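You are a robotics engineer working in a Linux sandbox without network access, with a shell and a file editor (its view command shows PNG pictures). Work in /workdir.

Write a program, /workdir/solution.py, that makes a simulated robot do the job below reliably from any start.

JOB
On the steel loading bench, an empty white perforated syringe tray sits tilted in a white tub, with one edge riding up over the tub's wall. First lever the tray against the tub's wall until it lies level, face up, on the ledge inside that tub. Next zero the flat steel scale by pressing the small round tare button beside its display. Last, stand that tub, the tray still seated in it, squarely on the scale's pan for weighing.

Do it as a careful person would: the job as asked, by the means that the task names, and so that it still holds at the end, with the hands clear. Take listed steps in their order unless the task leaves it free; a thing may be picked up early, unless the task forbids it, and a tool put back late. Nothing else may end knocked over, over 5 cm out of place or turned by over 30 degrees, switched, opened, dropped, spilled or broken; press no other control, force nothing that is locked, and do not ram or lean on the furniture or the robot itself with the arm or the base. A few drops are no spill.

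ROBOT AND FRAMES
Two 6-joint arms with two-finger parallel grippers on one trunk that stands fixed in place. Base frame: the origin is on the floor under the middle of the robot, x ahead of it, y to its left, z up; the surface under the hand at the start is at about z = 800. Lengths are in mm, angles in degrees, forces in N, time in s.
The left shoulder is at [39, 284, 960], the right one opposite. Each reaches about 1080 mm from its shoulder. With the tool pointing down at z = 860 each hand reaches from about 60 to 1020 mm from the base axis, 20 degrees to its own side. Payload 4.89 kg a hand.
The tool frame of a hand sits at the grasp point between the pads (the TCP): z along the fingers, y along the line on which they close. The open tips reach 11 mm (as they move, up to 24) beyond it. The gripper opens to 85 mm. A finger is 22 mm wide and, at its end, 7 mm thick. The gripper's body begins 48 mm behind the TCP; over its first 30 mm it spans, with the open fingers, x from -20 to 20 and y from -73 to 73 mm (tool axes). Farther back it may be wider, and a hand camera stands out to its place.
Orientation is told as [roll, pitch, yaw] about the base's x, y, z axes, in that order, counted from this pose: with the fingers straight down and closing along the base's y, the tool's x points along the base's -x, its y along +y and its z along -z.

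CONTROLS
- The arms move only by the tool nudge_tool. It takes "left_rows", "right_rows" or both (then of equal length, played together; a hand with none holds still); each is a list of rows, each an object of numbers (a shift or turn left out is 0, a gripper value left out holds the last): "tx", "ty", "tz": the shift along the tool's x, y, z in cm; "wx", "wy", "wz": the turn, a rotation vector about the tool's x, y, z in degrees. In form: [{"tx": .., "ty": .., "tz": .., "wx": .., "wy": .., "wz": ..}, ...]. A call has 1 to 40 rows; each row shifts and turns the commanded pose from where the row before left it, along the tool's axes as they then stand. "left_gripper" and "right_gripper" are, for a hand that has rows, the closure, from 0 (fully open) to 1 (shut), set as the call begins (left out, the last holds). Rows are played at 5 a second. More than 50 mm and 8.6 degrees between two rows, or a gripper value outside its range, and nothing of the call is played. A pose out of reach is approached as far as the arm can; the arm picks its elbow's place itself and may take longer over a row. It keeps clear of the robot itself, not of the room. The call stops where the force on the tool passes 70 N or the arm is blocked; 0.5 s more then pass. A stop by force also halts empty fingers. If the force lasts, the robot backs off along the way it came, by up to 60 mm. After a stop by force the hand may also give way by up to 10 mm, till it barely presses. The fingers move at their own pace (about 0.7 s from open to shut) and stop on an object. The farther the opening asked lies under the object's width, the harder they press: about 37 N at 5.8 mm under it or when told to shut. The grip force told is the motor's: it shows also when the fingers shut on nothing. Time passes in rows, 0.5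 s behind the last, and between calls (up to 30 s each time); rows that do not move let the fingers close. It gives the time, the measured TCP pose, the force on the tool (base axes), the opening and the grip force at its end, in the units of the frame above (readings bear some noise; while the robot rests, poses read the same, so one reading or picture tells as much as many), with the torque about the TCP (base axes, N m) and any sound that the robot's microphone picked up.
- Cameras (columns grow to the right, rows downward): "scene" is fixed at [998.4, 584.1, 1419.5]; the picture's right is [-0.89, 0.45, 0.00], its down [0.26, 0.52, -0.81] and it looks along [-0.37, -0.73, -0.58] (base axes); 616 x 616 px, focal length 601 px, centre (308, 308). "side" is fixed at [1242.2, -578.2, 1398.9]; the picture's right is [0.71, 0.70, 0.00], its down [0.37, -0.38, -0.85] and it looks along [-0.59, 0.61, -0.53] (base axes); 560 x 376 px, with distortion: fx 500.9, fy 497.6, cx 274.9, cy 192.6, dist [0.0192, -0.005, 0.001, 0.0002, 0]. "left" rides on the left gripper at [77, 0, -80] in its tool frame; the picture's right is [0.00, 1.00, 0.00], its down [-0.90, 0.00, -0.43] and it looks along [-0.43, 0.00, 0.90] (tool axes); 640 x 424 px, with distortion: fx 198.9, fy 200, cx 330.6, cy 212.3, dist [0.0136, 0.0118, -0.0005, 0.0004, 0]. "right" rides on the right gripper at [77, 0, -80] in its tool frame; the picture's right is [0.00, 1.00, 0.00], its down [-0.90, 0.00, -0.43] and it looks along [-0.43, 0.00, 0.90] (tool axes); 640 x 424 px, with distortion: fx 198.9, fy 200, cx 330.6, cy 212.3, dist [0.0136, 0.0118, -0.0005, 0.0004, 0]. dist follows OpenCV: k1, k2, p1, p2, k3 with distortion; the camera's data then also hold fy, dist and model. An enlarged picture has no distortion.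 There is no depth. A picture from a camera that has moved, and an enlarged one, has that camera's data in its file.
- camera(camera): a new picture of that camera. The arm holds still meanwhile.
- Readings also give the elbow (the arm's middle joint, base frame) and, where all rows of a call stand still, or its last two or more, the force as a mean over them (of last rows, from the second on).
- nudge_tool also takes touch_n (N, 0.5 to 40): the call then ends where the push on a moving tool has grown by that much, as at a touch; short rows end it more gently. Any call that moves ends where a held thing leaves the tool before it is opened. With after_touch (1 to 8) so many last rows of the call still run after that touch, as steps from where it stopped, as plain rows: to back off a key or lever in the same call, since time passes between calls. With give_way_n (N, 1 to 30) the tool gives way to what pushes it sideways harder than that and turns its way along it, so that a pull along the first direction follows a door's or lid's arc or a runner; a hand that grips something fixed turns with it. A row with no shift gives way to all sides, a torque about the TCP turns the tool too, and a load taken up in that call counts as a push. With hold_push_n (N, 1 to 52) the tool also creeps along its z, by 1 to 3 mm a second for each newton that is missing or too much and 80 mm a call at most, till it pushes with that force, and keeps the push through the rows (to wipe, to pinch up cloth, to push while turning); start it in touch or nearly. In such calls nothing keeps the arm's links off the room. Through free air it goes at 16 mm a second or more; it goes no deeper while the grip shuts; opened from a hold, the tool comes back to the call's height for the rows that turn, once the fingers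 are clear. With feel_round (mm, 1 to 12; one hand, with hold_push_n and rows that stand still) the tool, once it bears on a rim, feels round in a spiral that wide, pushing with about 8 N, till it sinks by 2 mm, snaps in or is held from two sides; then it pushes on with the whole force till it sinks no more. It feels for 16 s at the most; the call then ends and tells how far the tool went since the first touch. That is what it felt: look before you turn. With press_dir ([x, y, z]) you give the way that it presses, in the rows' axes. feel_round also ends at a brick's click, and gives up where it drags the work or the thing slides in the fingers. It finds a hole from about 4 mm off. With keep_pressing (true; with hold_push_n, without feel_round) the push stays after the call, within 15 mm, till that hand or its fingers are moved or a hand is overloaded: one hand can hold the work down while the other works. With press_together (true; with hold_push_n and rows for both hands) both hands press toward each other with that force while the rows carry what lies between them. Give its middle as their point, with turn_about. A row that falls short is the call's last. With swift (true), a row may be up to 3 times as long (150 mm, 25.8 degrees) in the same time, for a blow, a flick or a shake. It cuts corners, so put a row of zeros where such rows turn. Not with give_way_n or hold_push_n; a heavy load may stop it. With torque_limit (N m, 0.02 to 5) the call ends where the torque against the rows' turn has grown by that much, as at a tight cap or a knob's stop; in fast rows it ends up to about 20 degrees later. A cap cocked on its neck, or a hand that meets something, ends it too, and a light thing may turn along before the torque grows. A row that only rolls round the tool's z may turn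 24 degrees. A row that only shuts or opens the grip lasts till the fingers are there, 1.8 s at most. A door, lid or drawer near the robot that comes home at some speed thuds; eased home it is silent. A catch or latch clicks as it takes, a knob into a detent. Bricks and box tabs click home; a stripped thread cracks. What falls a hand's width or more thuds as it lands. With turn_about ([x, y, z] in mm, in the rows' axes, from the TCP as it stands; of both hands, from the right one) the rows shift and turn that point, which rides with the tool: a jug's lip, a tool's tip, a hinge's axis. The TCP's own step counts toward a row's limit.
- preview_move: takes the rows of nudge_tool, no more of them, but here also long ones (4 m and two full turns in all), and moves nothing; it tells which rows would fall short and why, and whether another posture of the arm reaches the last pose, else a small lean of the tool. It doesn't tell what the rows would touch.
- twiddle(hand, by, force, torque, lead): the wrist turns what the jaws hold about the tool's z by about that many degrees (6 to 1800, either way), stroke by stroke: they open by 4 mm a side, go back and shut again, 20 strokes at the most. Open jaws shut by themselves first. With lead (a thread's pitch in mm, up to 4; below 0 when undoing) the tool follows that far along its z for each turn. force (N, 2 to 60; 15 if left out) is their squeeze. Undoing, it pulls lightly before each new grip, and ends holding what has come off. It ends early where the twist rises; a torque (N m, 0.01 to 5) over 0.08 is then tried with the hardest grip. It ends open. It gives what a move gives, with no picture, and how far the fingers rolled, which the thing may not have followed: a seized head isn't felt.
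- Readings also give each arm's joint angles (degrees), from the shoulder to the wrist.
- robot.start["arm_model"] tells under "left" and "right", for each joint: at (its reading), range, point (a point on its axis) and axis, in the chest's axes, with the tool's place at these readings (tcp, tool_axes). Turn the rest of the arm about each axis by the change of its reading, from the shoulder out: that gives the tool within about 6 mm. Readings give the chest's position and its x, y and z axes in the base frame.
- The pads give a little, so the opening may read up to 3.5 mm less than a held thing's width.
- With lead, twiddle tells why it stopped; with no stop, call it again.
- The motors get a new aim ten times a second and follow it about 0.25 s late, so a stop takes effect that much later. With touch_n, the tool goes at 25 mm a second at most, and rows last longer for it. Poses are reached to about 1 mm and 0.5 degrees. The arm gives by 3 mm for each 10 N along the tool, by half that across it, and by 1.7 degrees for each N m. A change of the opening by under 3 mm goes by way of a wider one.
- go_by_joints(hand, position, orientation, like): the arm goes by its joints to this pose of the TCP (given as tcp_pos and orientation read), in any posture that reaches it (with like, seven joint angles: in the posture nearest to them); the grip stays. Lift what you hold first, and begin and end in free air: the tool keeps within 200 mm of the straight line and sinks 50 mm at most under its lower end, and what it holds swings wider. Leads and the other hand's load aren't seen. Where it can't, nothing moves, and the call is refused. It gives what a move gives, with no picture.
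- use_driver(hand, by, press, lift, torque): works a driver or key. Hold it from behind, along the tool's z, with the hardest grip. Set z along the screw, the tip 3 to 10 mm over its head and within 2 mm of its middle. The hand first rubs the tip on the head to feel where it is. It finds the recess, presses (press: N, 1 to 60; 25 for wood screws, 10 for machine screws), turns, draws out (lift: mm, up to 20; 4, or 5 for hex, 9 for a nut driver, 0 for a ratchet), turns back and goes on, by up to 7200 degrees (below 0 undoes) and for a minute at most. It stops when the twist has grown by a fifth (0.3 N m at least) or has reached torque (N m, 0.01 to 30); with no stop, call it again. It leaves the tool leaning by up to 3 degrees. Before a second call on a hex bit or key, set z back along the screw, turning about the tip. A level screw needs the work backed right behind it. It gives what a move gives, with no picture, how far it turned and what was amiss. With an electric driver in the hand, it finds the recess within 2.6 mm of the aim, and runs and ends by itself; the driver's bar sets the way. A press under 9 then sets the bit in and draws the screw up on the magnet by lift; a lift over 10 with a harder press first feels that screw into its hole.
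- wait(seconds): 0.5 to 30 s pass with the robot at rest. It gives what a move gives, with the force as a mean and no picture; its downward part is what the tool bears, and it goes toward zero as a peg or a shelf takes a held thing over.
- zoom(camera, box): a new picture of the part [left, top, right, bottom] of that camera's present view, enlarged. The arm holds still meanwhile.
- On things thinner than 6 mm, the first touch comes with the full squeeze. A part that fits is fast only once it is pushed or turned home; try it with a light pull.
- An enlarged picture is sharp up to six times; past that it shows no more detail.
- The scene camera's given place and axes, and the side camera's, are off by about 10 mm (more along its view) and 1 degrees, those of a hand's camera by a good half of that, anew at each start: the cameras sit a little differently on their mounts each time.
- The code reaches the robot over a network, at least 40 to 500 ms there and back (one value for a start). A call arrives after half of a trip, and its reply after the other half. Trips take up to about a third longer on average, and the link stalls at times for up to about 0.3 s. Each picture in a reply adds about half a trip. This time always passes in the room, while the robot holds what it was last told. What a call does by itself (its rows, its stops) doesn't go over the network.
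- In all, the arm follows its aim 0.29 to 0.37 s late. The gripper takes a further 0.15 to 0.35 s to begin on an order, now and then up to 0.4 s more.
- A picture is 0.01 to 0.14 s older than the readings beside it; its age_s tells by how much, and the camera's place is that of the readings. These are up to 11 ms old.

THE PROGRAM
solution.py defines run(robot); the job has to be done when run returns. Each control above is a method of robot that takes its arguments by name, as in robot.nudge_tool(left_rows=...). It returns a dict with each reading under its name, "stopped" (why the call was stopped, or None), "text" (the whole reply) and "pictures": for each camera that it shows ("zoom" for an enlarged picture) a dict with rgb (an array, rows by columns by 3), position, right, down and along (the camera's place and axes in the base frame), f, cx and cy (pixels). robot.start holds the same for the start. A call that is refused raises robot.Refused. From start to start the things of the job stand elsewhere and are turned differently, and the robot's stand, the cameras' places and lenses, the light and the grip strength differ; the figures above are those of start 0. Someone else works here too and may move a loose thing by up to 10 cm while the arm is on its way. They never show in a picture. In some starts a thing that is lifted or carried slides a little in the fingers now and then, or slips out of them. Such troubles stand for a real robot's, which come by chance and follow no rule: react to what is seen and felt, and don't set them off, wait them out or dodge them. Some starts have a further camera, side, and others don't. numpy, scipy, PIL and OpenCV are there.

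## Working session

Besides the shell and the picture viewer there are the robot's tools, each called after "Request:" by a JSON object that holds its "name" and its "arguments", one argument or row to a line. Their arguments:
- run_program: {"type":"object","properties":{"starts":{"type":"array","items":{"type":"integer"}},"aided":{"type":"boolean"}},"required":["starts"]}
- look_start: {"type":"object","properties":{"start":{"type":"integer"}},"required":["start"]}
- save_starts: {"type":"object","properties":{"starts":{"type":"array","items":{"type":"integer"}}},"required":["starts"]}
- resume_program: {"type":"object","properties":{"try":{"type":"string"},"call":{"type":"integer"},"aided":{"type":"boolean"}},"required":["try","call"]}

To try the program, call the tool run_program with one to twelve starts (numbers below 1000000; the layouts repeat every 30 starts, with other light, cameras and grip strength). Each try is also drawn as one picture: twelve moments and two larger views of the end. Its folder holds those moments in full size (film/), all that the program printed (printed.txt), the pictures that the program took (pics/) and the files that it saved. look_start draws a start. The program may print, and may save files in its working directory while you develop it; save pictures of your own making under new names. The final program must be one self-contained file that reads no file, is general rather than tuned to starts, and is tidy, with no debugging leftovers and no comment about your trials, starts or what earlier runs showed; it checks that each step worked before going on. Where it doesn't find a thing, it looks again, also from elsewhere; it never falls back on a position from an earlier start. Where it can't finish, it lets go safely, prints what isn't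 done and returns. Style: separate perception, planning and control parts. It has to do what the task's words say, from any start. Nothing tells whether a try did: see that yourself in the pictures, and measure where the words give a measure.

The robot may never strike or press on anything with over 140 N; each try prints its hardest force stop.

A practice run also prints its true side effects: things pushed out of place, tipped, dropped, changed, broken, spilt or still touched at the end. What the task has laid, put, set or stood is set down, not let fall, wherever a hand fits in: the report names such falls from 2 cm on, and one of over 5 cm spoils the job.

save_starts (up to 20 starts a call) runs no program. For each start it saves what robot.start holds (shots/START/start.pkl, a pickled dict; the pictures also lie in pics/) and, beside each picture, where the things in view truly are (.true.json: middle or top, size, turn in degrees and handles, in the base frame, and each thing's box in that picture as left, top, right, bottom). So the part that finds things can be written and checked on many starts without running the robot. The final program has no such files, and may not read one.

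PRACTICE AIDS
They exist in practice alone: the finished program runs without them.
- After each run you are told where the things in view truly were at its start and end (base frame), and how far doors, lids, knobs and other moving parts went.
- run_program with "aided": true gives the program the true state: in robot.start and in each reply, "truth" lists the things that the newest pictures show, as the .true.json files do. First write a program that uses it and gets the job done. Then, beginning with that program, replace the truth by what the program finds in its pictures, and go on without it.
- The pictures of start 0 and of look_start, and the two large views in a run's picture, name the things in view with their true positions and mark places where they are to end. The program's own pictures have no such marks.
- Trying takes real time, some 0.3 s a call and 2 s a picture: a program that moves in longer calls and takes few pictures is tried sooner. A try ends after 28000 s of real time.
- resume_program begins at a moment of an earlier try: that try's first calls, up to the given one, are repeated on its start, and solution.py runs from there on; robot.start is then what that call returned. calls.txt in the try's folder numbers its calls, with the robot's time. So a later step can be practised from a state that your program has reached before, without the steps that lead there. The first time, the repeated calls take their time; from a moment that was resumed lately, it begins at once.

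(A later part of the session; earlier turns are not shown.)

```bash
cd /workdir && ls && cat mk.sh && cat src/a_head.py src/b_perc.py
```

```text
core.py
dev_suffix.py
geo1.py
geo2.py
lib0.py
mk.sh
mont.py
pics
runs
shots
solution.py
src
start0
t2.py
t3.py
t_plan.py
t_scale.py
t_tray.py
tmp
tools_common.py
x_cal.py
cd /workdir; cat src/*.py > core.py; if [ "$1" = final ]; then cp core.py solution.py; else cat core.py dev_suffix.py $1 > solution.py; fi; python3 -c "import core"
"""Seat a tilted syringe tray in its tub, tare the scale, and stand the tub on the pan.

Perception  finds the tray by its pattern of holes, which also serves to calibrate the
            cameras, and the scale by its button, its display and its outline.
Planning    turns those poses into tool poses that the arms can reach.
Control     plays the poses as rows, and Job runs the steps and checks each of them.

Lengths are in mm, angles in degrees and forces in N. A pose is a 4 x 4 matrix.
"""
import itertools
from collections import namedtuple

import cv2
import numpy as np
from scipy import ndimage
from scipy.optimize import least_squares, minimize
from scipy.spatial import cKDTree
from scipy.spatial.distance import cdist
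from scipy.spatial.transform import Rotation

# ======================================================================================
# Dimensions
# ======================================================================================

HANDS = ("left", "right")
NOMINAL_BENCH_Z = 800.0

# Tray: a thin plate under a perforated block. Origin in the middle of the block's top,
# x along its length and, while it is tilted, downhill.
TRAY_HALF_LENGTH = 120.0
TRAY_HEIGHT = 19.0
BLOCK_HALF_LENGTH = 102.5
BLOCK_HEIGHT = 15.0
HOLE_RADIUS = 4.8
HOLE_PITCH = np.array([10.13, 11.62])
HOLE_GRID = (20, 16)                  # a chequerboard: every other site is a hole

# Tub: origin in the middle of its underside, x along its length.
LEDGE_HEIGHT = 66.0
RIM_HEIGHT = 97.0
TUB_INNER_HALF_LENGTH = 124.0
RIM_HALF_SPACING = 115.3              # to the middle of the flange on a long wall

# Scale: origin in the middle of the pan's top, x pointing away from the display.
SCALE_HEIGHT = 18.0
SCALE_OUTLINE = (-178.0, 142.0, -120.0, 120.0)
DISPLAY_OUTLINE = (-157.0, -133.0, -30.0, 30.0)
DISPLAY_MIDDLE = np.array([-145.0, 0.0, 0.0])
BUTTON_TOP = np.array([-144.0, -78.0, 3.0])
BUTTON_RADIUS = 9.0

# Gripper, in the tool frame.
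TIP_REACH = 24.0
FINGER_HALF_WIDTH = 11.0
FULL_OPENING = 85.0
HAND_CAMERA_AT = np.array([77.0, 0.0, -80.0])
HAND_CAMERA_PITCH = 25.5


# ======================================================================================
# Geometry
# ======================================================================================

def shift(x=0.0, y=0.0, z=0.0):
    pose = np.eye(4)
    pose[:3, 3] = x, y, z
    return pose


def turn(axes, angles):
    pose = np.eye(4)
    pose[:3, :3] = Rotation.from_euler(axes, angles, degrees=True).as_matrix()
    return pose


def from_vector(vector):
    """The pose for a shift and a rotation vector."""
    pose = shift(*vector[:3])
    pose[:3, :3] = Rotation.from_rotvec(vector[3:6], degrees=True).as_matrix()
    return pose


def to_vector(pose):
    return np.r_[pose[:3, 3], Rotation.from_matrix(pose[:3, :3]).as_rotvec(degrees=True)]


def between(first, second):
    """The second pose in the frame of the first."""
    return np.linalg.inv(first) @ second


def separation(first, second):
    """The distance and the angle between two poses."""
    vector = to_vector(between(first, second))
    return np.linalg.norm(vector[:3]), np.linalg.norm(vector[3:])


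def apply(pose, points):
    return np.asarray(points, float) @ pose[:3, :3].T + pose[:3, 3]


def yaw_of(pose):
    return np.degrees(np.arctan2(pose[1, 0], pose[0, 0]))


def tilt_of(pose):
    return np.degrees(np.arccos(np.clip(pose[2, 2], -1.0, 1.0)))


def wrapped(angle, period=360.0):
    return (angle + period / 2) % period - period / 2


def level_pose(pose, height):
    """The pose laid level at this height."""
    return shift(pose[0, 3], pose[1, 3], height) @ turn("z", yaw_of(pose))


def blend(first, second, share):
    return first @ from_vector(share * to_vector(between(first, second)))


def step_count(first, second, stride, swing):
    distance, angle = separation(first, second)
    return max(1, int(np.ceil(max(distance / stride, angle / swing))))


def subdivide(waypoints, stride, swing):
    """Evenly spaced poses through the waypoints, without the first one."""
    poses = []
    for first, second in zip(waypoints, waypoints[1:]):
        count = step_count(first, second, stride, swing)
        poses += [blend(first, second, (index + 1) / count) for index in range(count)]
    return poses


TOOL_DOWN = turn("y", 180)
HALF_TURN = turn("z", 180)
HAND_CAMERA = shift(*HAND_CAMERA_AT) @ turn("y", -HAND_CAMERA_PITCH) @ turn("z", 90)


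# ======================================================================================
# Perception
# ======================================================================================

Sighting = namedtuple("Sighting", "view pose holes pixels")


class View:
    """An undistorted picture and the pose of the camera that took it."""

    def __init__(self, camera, picture, mount):
        self.camera = camera
        self.matrix = np.array([[picture["f"], 0.0, picture["cx"] - 0.5],
                                [0.0, picture.get("fy", picture["f"]), picture["cy"] - 0.5],
                                [0.0, 0.0, 1.0]])
        rgb = np.ascontiguousarray(picture["rgb"], dtype=np.uint8)
        if picture.get("dist") is not None:
            rgb = cv2.undistort(rgb, self.matrix, np.array(picture["dist"], float))
        self.log_rgb = np.log(rgb.astype(np.float32) + 20.0)
        self.stated_pose = shift(*picture["position"])
        axes = np.array([picture["right"], picture["down"], picture["along"]], float).T
        self.stated_pose[:3, :3] = Rotation.from_matrix(axes).as_matrix()
        self.pose = self.stated_pose @ mount

    def project(self, points, camera_pose=None):
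        pose = self.pose if camera_pose is None else camera_pose
        rays = apply(np.linalg.inv(pose), points) @ self.matrix.T
        pixels = rays[..., :2] / np.maximum(rays[..., 2:], 1.0)
        return np.where(rays[..., 2:] > 1.0, pixels, -1000.0)

    def contains(self, pixels):
        height, width = self.log_rgb.shape[:2]
        return np.all((pixels > 2) & (pixels < [width - 3, height - 3]), axis=-1)


class Patch:
    """A view redrawn on the xy plane of a frame; rows run along x, columns along y."""

    def __init__(self, view, frame, half_size, step):
        self.frame, self.step = frame, step
        self.middle = np.ceil(np.broadcast_to(half_size, 2) / step).astype(int)
        cells = np.stack(np.indices(2 * self.middle + 1), axis=-1)
        pixels = view.project(apply(frame, self.points(cells))).astype(np.float32)
        self.seen = view.contains(pixels)
        self.colour = cv2.remap(view.log_rgb, np.clip(pixels, -10, 10000), None,
                                cv2.INTER_LINEAR, borderMode=cv2.BORDER_REPLICATE)
        self.grey = self.colour.mean(axis=2)

    def points(self, cells):
        flat = (np.asarray(cells) - self.middle) * self.step
        return np.concatenate([flat, np.zeros_like(flat[..., :1])], axis=-1)

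    def cells(self, points):
        return np.asarray(points)[..., :2] / self.step + self.middle

    def sample(self, image, points):
        coordinates = np.moveaxis(self.cells(points), -1, 0)
        return ndimage.map_coordinates(image, coordinates, order=1, output=float)

    def blurred(self, image, sigma):
        return cv2.GaussianBlur(image, (0, 0), sigma / self.step)

    def edges(self, image, softness):
        """Gradients along x and y, scaled so that any clear edge counts about 1."""
        along_x, along_y = np.gradient(self.blurred(image, max(0.5, 0.7 * self.step)), self.step)
        strength = np.hypot(along_x, along_y)
        nearby = ndimage.maximum_filter(strength, 2 * int(np.ceil(1.5 / self.step)) + 1)
        weight = (self.seen / (nearby + softness)).astype(np.float32)
        return along_x * weight, along_y * weight

    def dark_discs(self, radius):
        """How well the outline of a dark disc fits round each cell, up to 1."""
        reach = int(np.ceil((radius + 2.0) / self.step))
        x, y = np.mgrid[-reach:reach + 1, -reach:reach + 1] * self.step
        distance = np.hypot(x, y) + 1e-6
        ring = np.exp(-0.5 * ((distance - radius) / max(0.35, 0.6 * self.step)) ** 2)
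        ring /= ring.sum() * distance
        along_x, along_y = self.edges(self.grey, 0.04)
        return cv2.filter2D(along_x, -1, ring * x) + cv2.filter2D(along_y, -1, ring * y)

    def peaks(self, image, spacing, least):
        """Local maxima as points of the plane, the strongest first."""
        highest = ndimage.maximum_filter(image, 2 * int(spacing / self.step) + 1)
        cells = np.argwhere((image == highest) & (image > least) & self.seen)
        return self.points(cells[np.argsort(-image[tuple(cells.T)])])

    def peak_near(self, image, point, reach):
        """The sub-cell place and height of the maximum near a point; height 0 if none."""
        size = int(np.ceil(reach / self.step))
        corner = np.round(self.cells(point)).astype(int) - size
        window = image[corner[0]:corner[0] + 2 * size + 1, corner[1]:corner[1] + 2 * size + 1]
        row, column = np.unravel_index(np.argmax(window), window.shape)
        if not (0 < row < 2 * size and 0 < column < 2 * size):
            return point, 0.0
        lines = window[row - 1:row + 2, column], window[row, column - 1:column + 2]
        fine = [0.5 * (a - c) / (a - 2 * b + c - 1e-9) for a, b, c in lines]
        return self.points(corner + [row, column] + np.array(fine)), window[row, column]


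# ---- The tray ------------------------------------------------------------------------

def site_points(sites):
    flat = np.asarray(sites) * HOLE_PITCH
    return np.concatenate([flat, np.zeros_like(flat[..., :1])], axis=-1)


GRID_MIDDLE = (np.array(HOLE_GRID) - 1) / 2
HOLES = site_points([site - GRID_MIDDLE for site in np.ndindex(HOLE_GRID) if sum(site) % 2 == 0])


def mapped(homography, points):
    return cv2.perspectiveTransform(np.asarray(points, float)[None], homography)[0]


def lattice_basis(spots, tree, index):
    """Two steps that lead from a spot to further spots both ways, or None."""
    offsets = spots[tree.query(spots[index], k=7)[1][1:]] - spots[index]
    mirrored = tree.query(spots[index] - offsets)[0] < 2.5
    steps = offsets[mirrored & (np.linalg.norm(offsets, axis=1) < 24.0)]
    for first, second in itertools.combinations(steps, 2):
        area = np.linalg.det([first, second])
        if 0.45 < abs(area) / (2 * HOLE_PITCH.prod()) < 1.9:
            return first, second * np.sign(area)
    return None


def grow_lattice(spots, origin, basis):
    """The indices and whole-number coordinates of the spots that continue a lattice."""
    to_lattice = np.linalg.inv(np.vstack([np.column_stack([*basis, origin]), [0, 0, 1]]))
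    for radius in (1.5, 2.3, 3.3, 4.5, 6.0, 8.0, 11.0, 15.0, 20.0):
        exact = mapped(to_lattice, spots)
        whole = np.round(exact)
        members = np.flatnonzero((np.linalg.norm(exact - whole, axis=1) < 0.2)
                                 & (np.linalg.norm(whole, axis=1) < radius))
        members = members[(cdist(whole[members], whole[members]) < 1.5).sum(axis=1) > 3]
        if len(members) < 7:
            return None
        to_lattice = cv2.findHomography(spots[members], whole[members])[0]
        if to_lattice is None:
            return None
    return members, whole[members]


def find_lattices(patch):
    """Regular fields of dark spots, each as (points in the base frame, coordinates)."""
    darkness = patch.blurred(patch.grey, 6.0) - patch.blurred(patch.grey, 2.5)
    points = patch.peaks(darkness, 4.0, 0.025)
    if len(points) < 30:
        return
    spots = points[:, :2]
    tree, used = cKDTree(spots), np.zeros(len(spots), bool)
    for index in range(len(spots)):
        basis = None if used[index] else lattice_basis(spots, tree, index)
        grown = grow_lattice(spots, spots[index], basis) if basis else None
        if grown and len(grown[0]) >= 25 and used[grown[0]].mean() < 0.7:
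            used[grown[0]] = True
            yield apply(patch.frame, points[grown[0]]), grown[1]


def fit_pose(view, pose, holes, pixels):
    """The pose, near the given one, that puts the holes on their pixels, and each miss."""
    def misses(vector):
        return (view.project(apply(pose @ from_vector(vector), holes)) - pixels).ravel()

    fit = least_squares(misses, np.zeros(6), loss="soft_l1", f_scale=0.5, max_nfev=30)
    pose = pose @ from_vector(fit.x)
    depth = apply(between(view.pose, pose), holes)[:, 2]
    return pose, np.linalg.norm(fit.fun.reshape(-1, 2), axis=1) * depth / view.matrix[0, 0]


def lattice_poses(view, points, coordinates):
    """The plausible poses of a tray that shows this lattice, with a hole at the origin."""
    pixels = view.project(points)
    coordinates = coordinates - np.round(coordinates.mean(axis=0))
    for entries in itertools.product((-1, 0, 1), repeat=4):
        change = np.reshape(entries, (2, 2))
        if entries[:2] < (0, 0) or round(np.linalg.det(change)) != 1:
            continue
        holes = site_points(coordinates @ change @ [[1, -1], [1, 1]])
        affine = np.linalg.lstsq(holes + [0, 0, 1], points, rcond=None)[0]
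        if np.linalg.cond(affine[:2, :2]) > 2.0:
            continue
        yaw = np.degrees(np.arctan2(affine[0, 1] - affine[1, 0], affine[0, 0] + affine[1, 1]))
        pose, misses = fit_pose(view, shift(*affine[2]) @ turn("z", yaw), holes, pixels)
        if np.median(misses) < 1.5 and tilt_of(pose) < 30 and abs(pose[2, 3] - affine[2, 2]) < 65:
            yield pose


def centre_pattern(view, pose):
    """Slides a lattice pose by whole holes onto the tray's middle; None if that is unclear."""
    patch = Patch(view, pose, 230.0, 1.0)
    sites = np.stack(np.mgrid[-21:22, -18:19], axis=-1)
    points = site_points(sites)
    is_site = sites.sum(axis=-1) % 2 == 0
    discs = ndimage.maximum_filter(patch.dark_discs(HOLE_RADIUS), 5)
    is_hole = is_site & (patch.sample(discs, points) > 0.33)
    if is_hole.sum() < 30:
        return None
    light = patch.sample(ndimage.maximum_filter(patch.grey, 13), points)
    in_plain_view = (patch.sample(patch.seen * 1.0, points) > 0.5) & (
        patch.sample(ndimage.minimum_filter(patch.grey, 7), points) > np.median(light[is_hole]) - 0.9)
    votes = np.where(is_hole, 1.0, -0.6 * (is_site & in_plain_view))
    totals = np.lib.stride_tricks.sliding_window_view(votes, HOLE_GRID).sum(axis=(2, 3))
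    totals[~is_site[:totals.shape[0], :totals.shape[1]]] = -np.inf
    second, best = np.sort(totals, axis=None)[-2:]
    if best < 30 or best - second < 2.0:
        return None
    corner = sites[np.unravel_index(np.argmax(totals), totals.shape)]
    return pose @ shift(*site_points(corner + GRID_MIDDLE))


def refine_tray(view, pose):
    """Measures each hole near where the pose expects it; a Sighting, or None."""
    for reach in (3.0, 1.5):
        patch = Patch(view, pose, 112.0, 0.4)
        discs = patch.dark_discs(HOLE_RADIUS)
        places, fits = map(np.array, zip(*(patch.peak_near(discs, hole, reach) for hole in HOLES)))
        clear = fits > max(0.3, 0.75 * np.percentile(fits, 85))
        if clear.sum() < 30:
            return None
        holes, pixels = HOLES[clear], view.project(apply(pose, places[clear]))
        pose, misses = fit_pose(view, pose, holes, pixels)
    close = misses < 0.7
    if close.sum() < 30 or close.mean() < 0.7:
        return None
    return Sighting(view, pose, holes[close], pixels[close])


def find_trays(view, near, half_size):
    """All trays that the view shows round a point, the best seen first."""
    sightings = []
    for points, coordinates in find_lattices(Patch(view, shift(*near), half_size, 1.0)):
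        for pose in lattice_poses(view, points, coordinates):
            centred = centre_pattern(view, pose)
            sighting = None if centred is None else refine_tray(view, centred)
            if sighting:
                sightings.append(sighting)
    distinct = []
    for sighting in sorted(sightings, key=lambda sighting: -len(sighting.holes)):
        if all(separation(sighting.pose, other.pose)[0] > 200 for other in distinct):
            distinct.append(sighting)
    return distinct


def facing(sighting, direction):
    """The tray looks the same after a half turn: picks the end that points this way."""
    if sighting.pose[:3, 0] @ direction >= 0:
        return sighting
    return sighting._replace(pose=sighting.pose @ HALF_TURN, holes=-sighting.holes)


def calibrate(sightings, mounts):
    """Fits one tray pose to all sightings, with the mounts of the cameras not in mounts.

    Gives the pose, the new mounts and the worst view's median miss in pixels.
    """
    guess = sightings[0].pose
    sightings = [facing(sighting, guess[:3, 0]) for sighting in sightings]
    unknown = sorted({sighting.view.camera for sighting in sightings} - set(mounts))
    leeway = np.tile([20.0, 20.0, 20.0, 2.0, 2.0, 2.0], len(unknown))

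    def unpack(vector):
        poses = [from_vector(part) for part in vector.reshape(-1, 6)]
        return guess @ poses[0], dict(zip(unknown, poses[1:]))

    def misses(vector):
        pose, fitted = unpack(vector)
        every = {**mounts, **fitted}
        return [view.project(apply(pose, holes), view.stated_pose @ every[view.camera]) - pixels
                for view, _, holes, pixels in sightings]

    def residuals(vector):
        return np.concatenate([np.concatenate(misses(vector)).ravel(), vector[6:] / leeway])

    fit = least_squares(residuals, np.zeros(6 + len(leeway)), loss="soft_l1", f_scale=0.5, max_nfev=60)
    worst = max(np.median(np.linalg.norm(miss, axis=1)) for miss in misses(fit.x))
    return (*unpack(fit.x), worst)
```

```bash
cd /workdir && cat src/c_scale.py src/d_plan.py
```

```text
# ---- The scale -----------------------------------------------------------------------

def outline_points(outline, margin=0.0, inset=0.0, count=12):
    """Points along the four sides of a rectangle grown by margin, short of its corners."""
    x0, x1, y0, y1 = outline
    xs, ys = np.linspace(x0 + inset, x1 - inset, count), np.linspace(y0 + inset, y1 - inset, count)
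    sides = [(x0 - margin, ys), (x1 + margin, ys), (xs, y0 - margin), (xs, y1 + margin)]
    return np.array([np.stack(np.broadcast_arrays(x, y, 0.0), axis=-1) for x, y in sides])


def greenness(patch):
    return patch.colour[..., 1] - 0.5 * (patch.colour[..., 0] + patch.colour[..., 2])


def correlation(samples, template):
    samples, template = samples - samples.mean(axis=-1, keepdims=True), template - template.mean()
    return samples @ template / (np.linalg.norm(samples, axis=-1) * np.linalg.norm(template) + 1e-9)


def spot_scale(view, near, half_size):
    """The rough pose of the best pair of a dark spot and a pale green window with print, or None."""
    patch = Patch(view, shift(*near), half_size, 1.0)
    green, grey = patch.blurred(greenness(patch), 2.0), patch.blurred(patch.grey, 1.0)
    hollows = cv2.morphologyEx(grey, cv2.MORPH_BLACKHAT, cv2.getStructuringElement(cv2.MORPH_ELLIPSE, (29, 29)))
    spots = patch.blurred(hollows, 6.0) - patch.blurred(hollows, 14.0)
    strip = np.array([(x, y, 0.0) for x in range(-22, 23, 4) for y in range(-60, 61, 4)])
    window = ((abs(strip[:, 0]) < 12) & (abs(strip[:, 1]) < 30)).astype(float)
    printed = (abs(strip[:, 0]) < 8) & (abs(strip[:, 1]) < 18)
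    placings = [turn("z", yaw) @ shift(*-BUTTON_TOP[:2]) for yaw in range(-180, 180, 2)]
    strips = np.array([apply(placing, strip + DISPLAY_MIDDLE) for placing in placings])
    best, best_score = None, 0.0
    for button in patch.peaks(spots, 8.0, 0.03)[:250]:
        tint = patch.sample(green, strips + button)
        match = correlation(tint, window)
        index = np.argmax(match)
        shade = patch.sample(grey, strips[index] + button)
        ink = np.median(shade[window > 0]) - shade[printed].min()
        score = match[index] + min(patch.sample(spots, button[None])[0], 0.15)
        if match[index] > 0.62 and ink > 0.06 and np.median(tint[index][window > 0]) < 0.18 and score > best_score:
            best, best_score = shift(*button) @ placings[index], score
    return None if best is None else patch.frame @ best


def refine_scale(view, pose):
    """Centres the button, then turns the scale about it till its edges fit; None if they don't."""
    patch = Patch(view, pose @ shift(*BUTTON_TOP), 22.0, 0.4)
    discs = np.max([patch.dark_discs(BUTTON_RADIUS * size) for size in (0.94, 1.0, 1.06)], axis=0)
    centre, fit = patch.peak_near(discs, np.zeros(3), 6.0)
    if fit < 0.3:
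        return None
    patch = Patch(view, pose @ shift(*centre), (200.0, 150.0), 0.8)
    gradients = [patch.edges(patch.colour[..., channel], 0.02) for channel in range(3)]
    across = [patch.blurred(np.mean([abs(pair[axis]) for pair in gradients], axis=0), 0.8) for axis in (0, 1)]
    outlines = outline_points(DISPLAY_OUTLINE, inset=2.0, count=30), outline_points(SCALE_OUTLINE, -0.5, 25.0, 60)

    def edge_fit(candidate):
        return np.mean([patch.sample(across[index // 2], apply(candidate, side)).mean()
                        for outline in outlines for index, side in enumerate(outline)])

    best = max((shift(*BUTTON_TOP) @ turn("z", yaw) @ shift(*-BUTTON_TOP) for yaw in np.arange(-6.0, 6.0, 0.1)),
               key=edge_fit)
    return patch.frame @ best if edge_fit(best) > 0.15 else None


def find_scale(view, near, half_size):
    """The scale's pose, if the view shows it round a point at the height of its pan."""
    rough = spot_scale(view, near, half_size)
    return None if rough is None else refine_scale(view, rough)


def display_reads_zero(view, scale):
    """Whether the display shows just a ring-shaped digit and its unit; None if it can't be read."""
    patch = Patch(view, scale @ shift(*DISPLAY_MIDDLE), (11.5, 29.0), 0.25)
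    ground, ink = np.percentile(patch.grey, [70, 2])
    if ground - ink < 0.15 or not patch.seen.all():
        return None
    labels, count = ndimage.label(patch.grey < (ground + ink) / 2 + 0.1 * (ground - ink))
    glyphs = [labels == label for label in range(1, count + 1)]
    glyphs = [glyph for glyph in glyphs if glyph.sum() * patch.step ** 2 > 5.0]
    if len(glyphs) < 2:
        return None
    digit = max(glyphs, key=lambda glyph: np.nonzero(glyph)[1].mean())
    eyes, eye_count = ndimage.label(ndimage.binary_fill_holes(digit) & ~digit)
    return bool(len(glyphs) == 2 and eye_count == 1
                and np.ptp(np.nonzero(eyes)[0]) > 0.5 * np.ptp(np.nonzero(digit)[0]))


# ======================================================================================
# Planning
# ======================================================================================

SIDE = {"left": 1.0, "right": -1.0}
UPPER_ARM, FOREARM, WRIST_LINK, WRIST_OFFSET, WRIST_TO_TCP = 425.0, 392.0, 100.0, 134.0, 242.0
SPAN_LIMITS = (200.0, 803.0)          # shoulder to wrist
ROLL_LIMIT = 160.0
ARM_CLEARANCE = 150.0                 # between the middle lines of the two arms

LOOK_ABOVE_AXIS = 14.0                # keeps what a hand looks at clear of its fingers
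GRIP_DEPTH = 22.5                     # finger tips under the rim, still above the tray's plate
GRIP_HOVER = 55.0
CARRY_HEIGHT = 46.0                   # the tub's underside above the bench
RUN_IN = 260.0                        # the tub comes in along the scale's axis from this far


def tool_attitude(yaw, lean=0.0):
    """Fingers down and leaning forward along yaw, with the camera behind them."""
    return turn("z", yaw) @ turn("y", -lean) @ TOOL_DOWN


def rest_pose(hand):
    return shift(420.0, 560.0 * SIDE[hand], NOMINAL_BENCH_Z + 330.0) @ tool_attitude(0.0)


class Arms:
    """What the two arms reach with their elbows up."""

    def __init__(self, start):
        chest = np.array(start["chest position"])
        self.base = {hand: chest + start["arm_model"][hand]["point"][0] for hand in HANDS}

    def bearing(self, hand, point):
        return np.degrees(np.arctan2(point[1] - self.base[hand][1], point[0] - self.base[hand][0]))

    def nearest_first(self, point):
        return sorted(HANDS, key=lambda hand: np.linalg.norm(point - self.base[hand]))

    def skeleton(self, hand, pose):
        """The arm's middle line from shoulder to TCP, or None if the pose is out of reach."""
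        base, along = self.base[hand], pose[:3, 2]
        wrist = pose[:3, 3] - WRIST_TO_TCP * along
        radius = np.linalg.norm((wrist - base)[:2])
        if radius < 2 * WRIST_OFFSET:
            return None
        heading = self.bearing(hand, wrist) + SIDE[hand] * np.degrees(np.arcsin(WRIST_OFFSET / radius))
        ahead, normal, up = turn("z", heading)[:3, :3].T
        link = np.cross(along, normal)
        link /= np.linalg.norm(link)
        knuckle = wrist - WRIST_LINK * link
        out, rise = (knuckle - base) @ ahead, (knuckle - base) @ up
        span = np.hypot(out, rise)
        if not SPAN_LIMITS[0] < span < SPAN_LIMITS[1] or -pose[:3, 0] @ link < np.cos(np.radians(ROLL_LIMIT)):
            return None
        slope = np.arctan2(rise, out) + np.arccos((span ** 2 + UPPER_ARM ** 2 - FOREARM ** 2) / (2 * span * UPPER_ARM))
        elbow = base + UPPER_ARM * (np.cos(slope) * ahead + np.sin(slope) * up)
        inward = -SIDE[hand] * WRIST_OFFSET * normal
        return np.array([base + inward, elbow + inward, elbow, knuckle - inward, knuckle, wrist, pose[:3, 3]])

    def reaches(self, hand, *poses):
        return all(self.skeleton(hand, pose) is not None for pose in poses)

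    def fit_together(self, poses):
        """Whether both hands reach their poses with room between the arms."""
        lines = [self.skeleton(hand, poses[hand]) for hand in HANDS]
        if any(line is None for line in lines):
            return False
        left, right = (np.linspace(line[:-1], line[1:], 9).reshape(-1, 3) for line in lines)
        return cdist(left, right).min() > ARM_CLEARANCE

    def free_paths(self, starts, goals, stride=45.0, swing=7.0):
        """Straight paths of equal length on which no wrist rolls past its end."""
        ends = {}
        for hand in goals:
            ends[hand] = []
            for pose in (starts[hand], goals[hand]):
                angles = Rotation.from_matrix((pose @ TOOL_DOWN)[:3, :3]).as_euler("xyz", degrees=True)
                bearing = self.bearing(hand, pose[:3, 3])
                angles[2] = bearing + wrapped(angles[2] - bearing)
                ends[hand].append(np.r_[pose[:3, 3], angles])
        count = 1 + int(max(max(np.linalg.norm((b - a)[:3]) / stride, np.linalg.norm((b - a)[3:]) / swing)
                            for a, b in ends.values()))
        return {hand: [shift(*step[:3]) @ turn("xyz", step[3:]) @ TOOL_DOWN for step in np.linspace(a, b, count + 1)[1:]]
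                for hand, (a, b) in ends.items()}


def plan_look(arms, hand, target, swing, slant, distance):
    """A tool pose whose camera sees the target from about this side, slant and distance."""
    for share, extra in itertools.product((1.0, 0.5, 0.0), (0.0, 1.0, 2.0, 3.0, 4.0)):
        yaw = arms.bearing(hand, target) + share * swing
        angle = min(slant + 10.0 * extra, 55.0)
        camera = target - (distance + 40.0 * extra) * tool_attitude(yaw, angle)[:3, 2]
        pose = shift(*camera) @ tool_attitude(yaw, angle + LOOK_ABOVE_AXIS - HAND_CAMERA_PITCH) @ shift(*-HAND_CAMERA_AT)
        if arms.reaches(hand, pose):
            return pose
    return None


def downhill(tray):
    return tray if tray[2, 0] <= 0 else tray @ HALF_TURN


def low_edge(tray):
    """The middle of the tray's lower edge, which rests on the ledge."""
    return apply(downhill(tray), [TRAY_HALF_LENGTH, 0.0, -TRAY_HEIGHT])


def plan_lever(arms, tray, overrun):
    """The hand, hover pose and stroke that work the tray over the wall onto the ledge.

    The shut fingers bear on the raised end of the block. The tray's underside stays on the
    wall and its low edge on the ledge, so it turns about the wall as it goes.
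    """
    tray = downhill(tray)
    ledge = shift(*low_edge(tray)) @ turn("z", yaw_of(tray))
    rise = RIM_HEIGHT - LEDGE_HEIGHT
    last = np.sqrt((2 * TRAY_HALF_LENGTH) ** 2 - rise ** 2)
    from_wall = min(rise / np.tan(max(np.arcsin(-tray[2, 0]), 0.01)), last)
    contact = [-TRAY_HALF_LENGTH - BLOCK_HALF_LENGTH, 0.0, TRAY_HEIGHT - BLOCK_HEIGHT + 6.5]
    tips = [apply(shift(travel) @ turn("y", np.degrees(np.arctan2(rise, from_wall + travel))), contact)
            for travel in np.arange(0.0, last - from_wall + overrun, 3.0)]
    tips.insert(0, tips[0] + [-8.0, 0.0, 8.0 * rise / from_wall])
    for hand in arms.nearest_first(tray[:3, 3]):
        ahead = abs(wrapped(yaw_of(tray) - arms.bearing(hand, tray[:3, 3]))) < 110.0
        stroke = [ledge @ shift(*tip) @ shift(-FINGER_HALF_WIDTH, 0.0, TIP_REACH) @ tool_attitude(0.0 if ahead else 180.0)
                  for tip in tips]
        hover = shift(z=45.0) @ stroke[0]
        if arms.reaches(hand, hover, shift(z=45.0) @ stroke[-1]):
            return hand, hover, stroke
    return None


def plan_press(arms, scale):
    """The hand and the pose at which its shut finger tips just touch the button."""
    button = apply(scale, BUTTON_TOP)
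    for lean, hand in itertools.product((0.0, 12.0, 24.0), arms.nearest_first(button)):
        heel = FINGER_HALF_WIDTH if lean else 0.0
        pose = shift(*button) @ tool_attitude(arms.bearing(hand, button), lean) @ shift(-heel, 0.0, -TIP_REACH)
        if arms.reaches(hand, pose, shift(z=90.0) @ pose):
            return hand, pose
    return None


def tub_under(tray):
    """The pose of the tub in which this tray is seated."""
    tub = tray @ shift(z=-LEDGE_HEIGHT - TRAY_HEIGHT)
    return level_pose(tray, tub[2, 3]) if tilt_of(tray) < 1.0 else tub


def rim_grip(hand, along, lean):
    """The tool's pose, in the tub's frame, astride the long wall on that hand's side."""
    lowest = TIP_REACH * np.cos(np.radians(lean)) + FINGER_HALF_WIDTH * abs(np.sin(np.radians(lean)))
    return shift(along, SIDE[hand] * RIM_HALF_SPACING, RIM_HEIGHT - GRIP_DEPTH + lowest) @ tool_attitude(0.0, lean)


def backed_off(pose, distance=GRIP_HOVER):
    return pose @ shift(z=-distance)


def carry_route(tub, scale):
    """The tub's waypoints from its place to above the pan, clear of what flanks the scale."""
    above = scale @ shift(z=CARRY_HEIGHT - SCALE_HEIGHT)
    lifted = level_pose(tub, above[2, 3])
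    x, y = between(above, lifted)[:2, 3]
    if x > -RUN_IN and abs(y) < 60.0 and abs(yaw_of(between(above, lifted))) < 25.0:
        return [lifted, above @ shift(min(x, 0.0)), above]
    return [lifted, above @ shift(-RUN_IN), above]


def plan_carry(arms, tub, scale):
    """The tub's pose, either way round, and the two rim grips that take it to the pan; or None."""
    options = []
    for frame in (tub, tub @ HALF_TURN):
        swing = abs(yaw_of(between(scale, frame)))
        if swing > 135.0:
            continue
        path = [frame] + subdivide([frame, *carry_route(frame, scale), scale], 80.0, 15.0)
        spots = {}
        for hand in HANDS:
            spots[hand] = []
            for along, lean in itertools.product(range(-90, 1, 15), range(0, 36, 7)):
                poses = [pose @ rim_grip(hand, along, lean) for pose in path]
                poses = [backed_off(poses[-1]), backed_off(poses[0])] + poses[::-1]
                if arms.reaches(hand, *poses):
                    spots[hand].append((along, lean, poses))
        for left, right in itertools.product(spots["left"], spots["right"]):
            cost = abs(left[0] + right[0]) / 2 + 0.1 * (abs(left[1] - 14) + abs(right[1] - 14)) + 0.2 * swing
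            options.append((cost, frame, left, right))
    for _, frame, left, right in sorted(options, key=lambda option: option[0]):
        if all(arms.fit_together(dict(zip(HANDS, poses))) for poses in zip(left[2], right[2])):
            return frame, {"left": rim_grip("left", *left[:2]), "right": rim_grip("right", *right[:2])}
    return None
```

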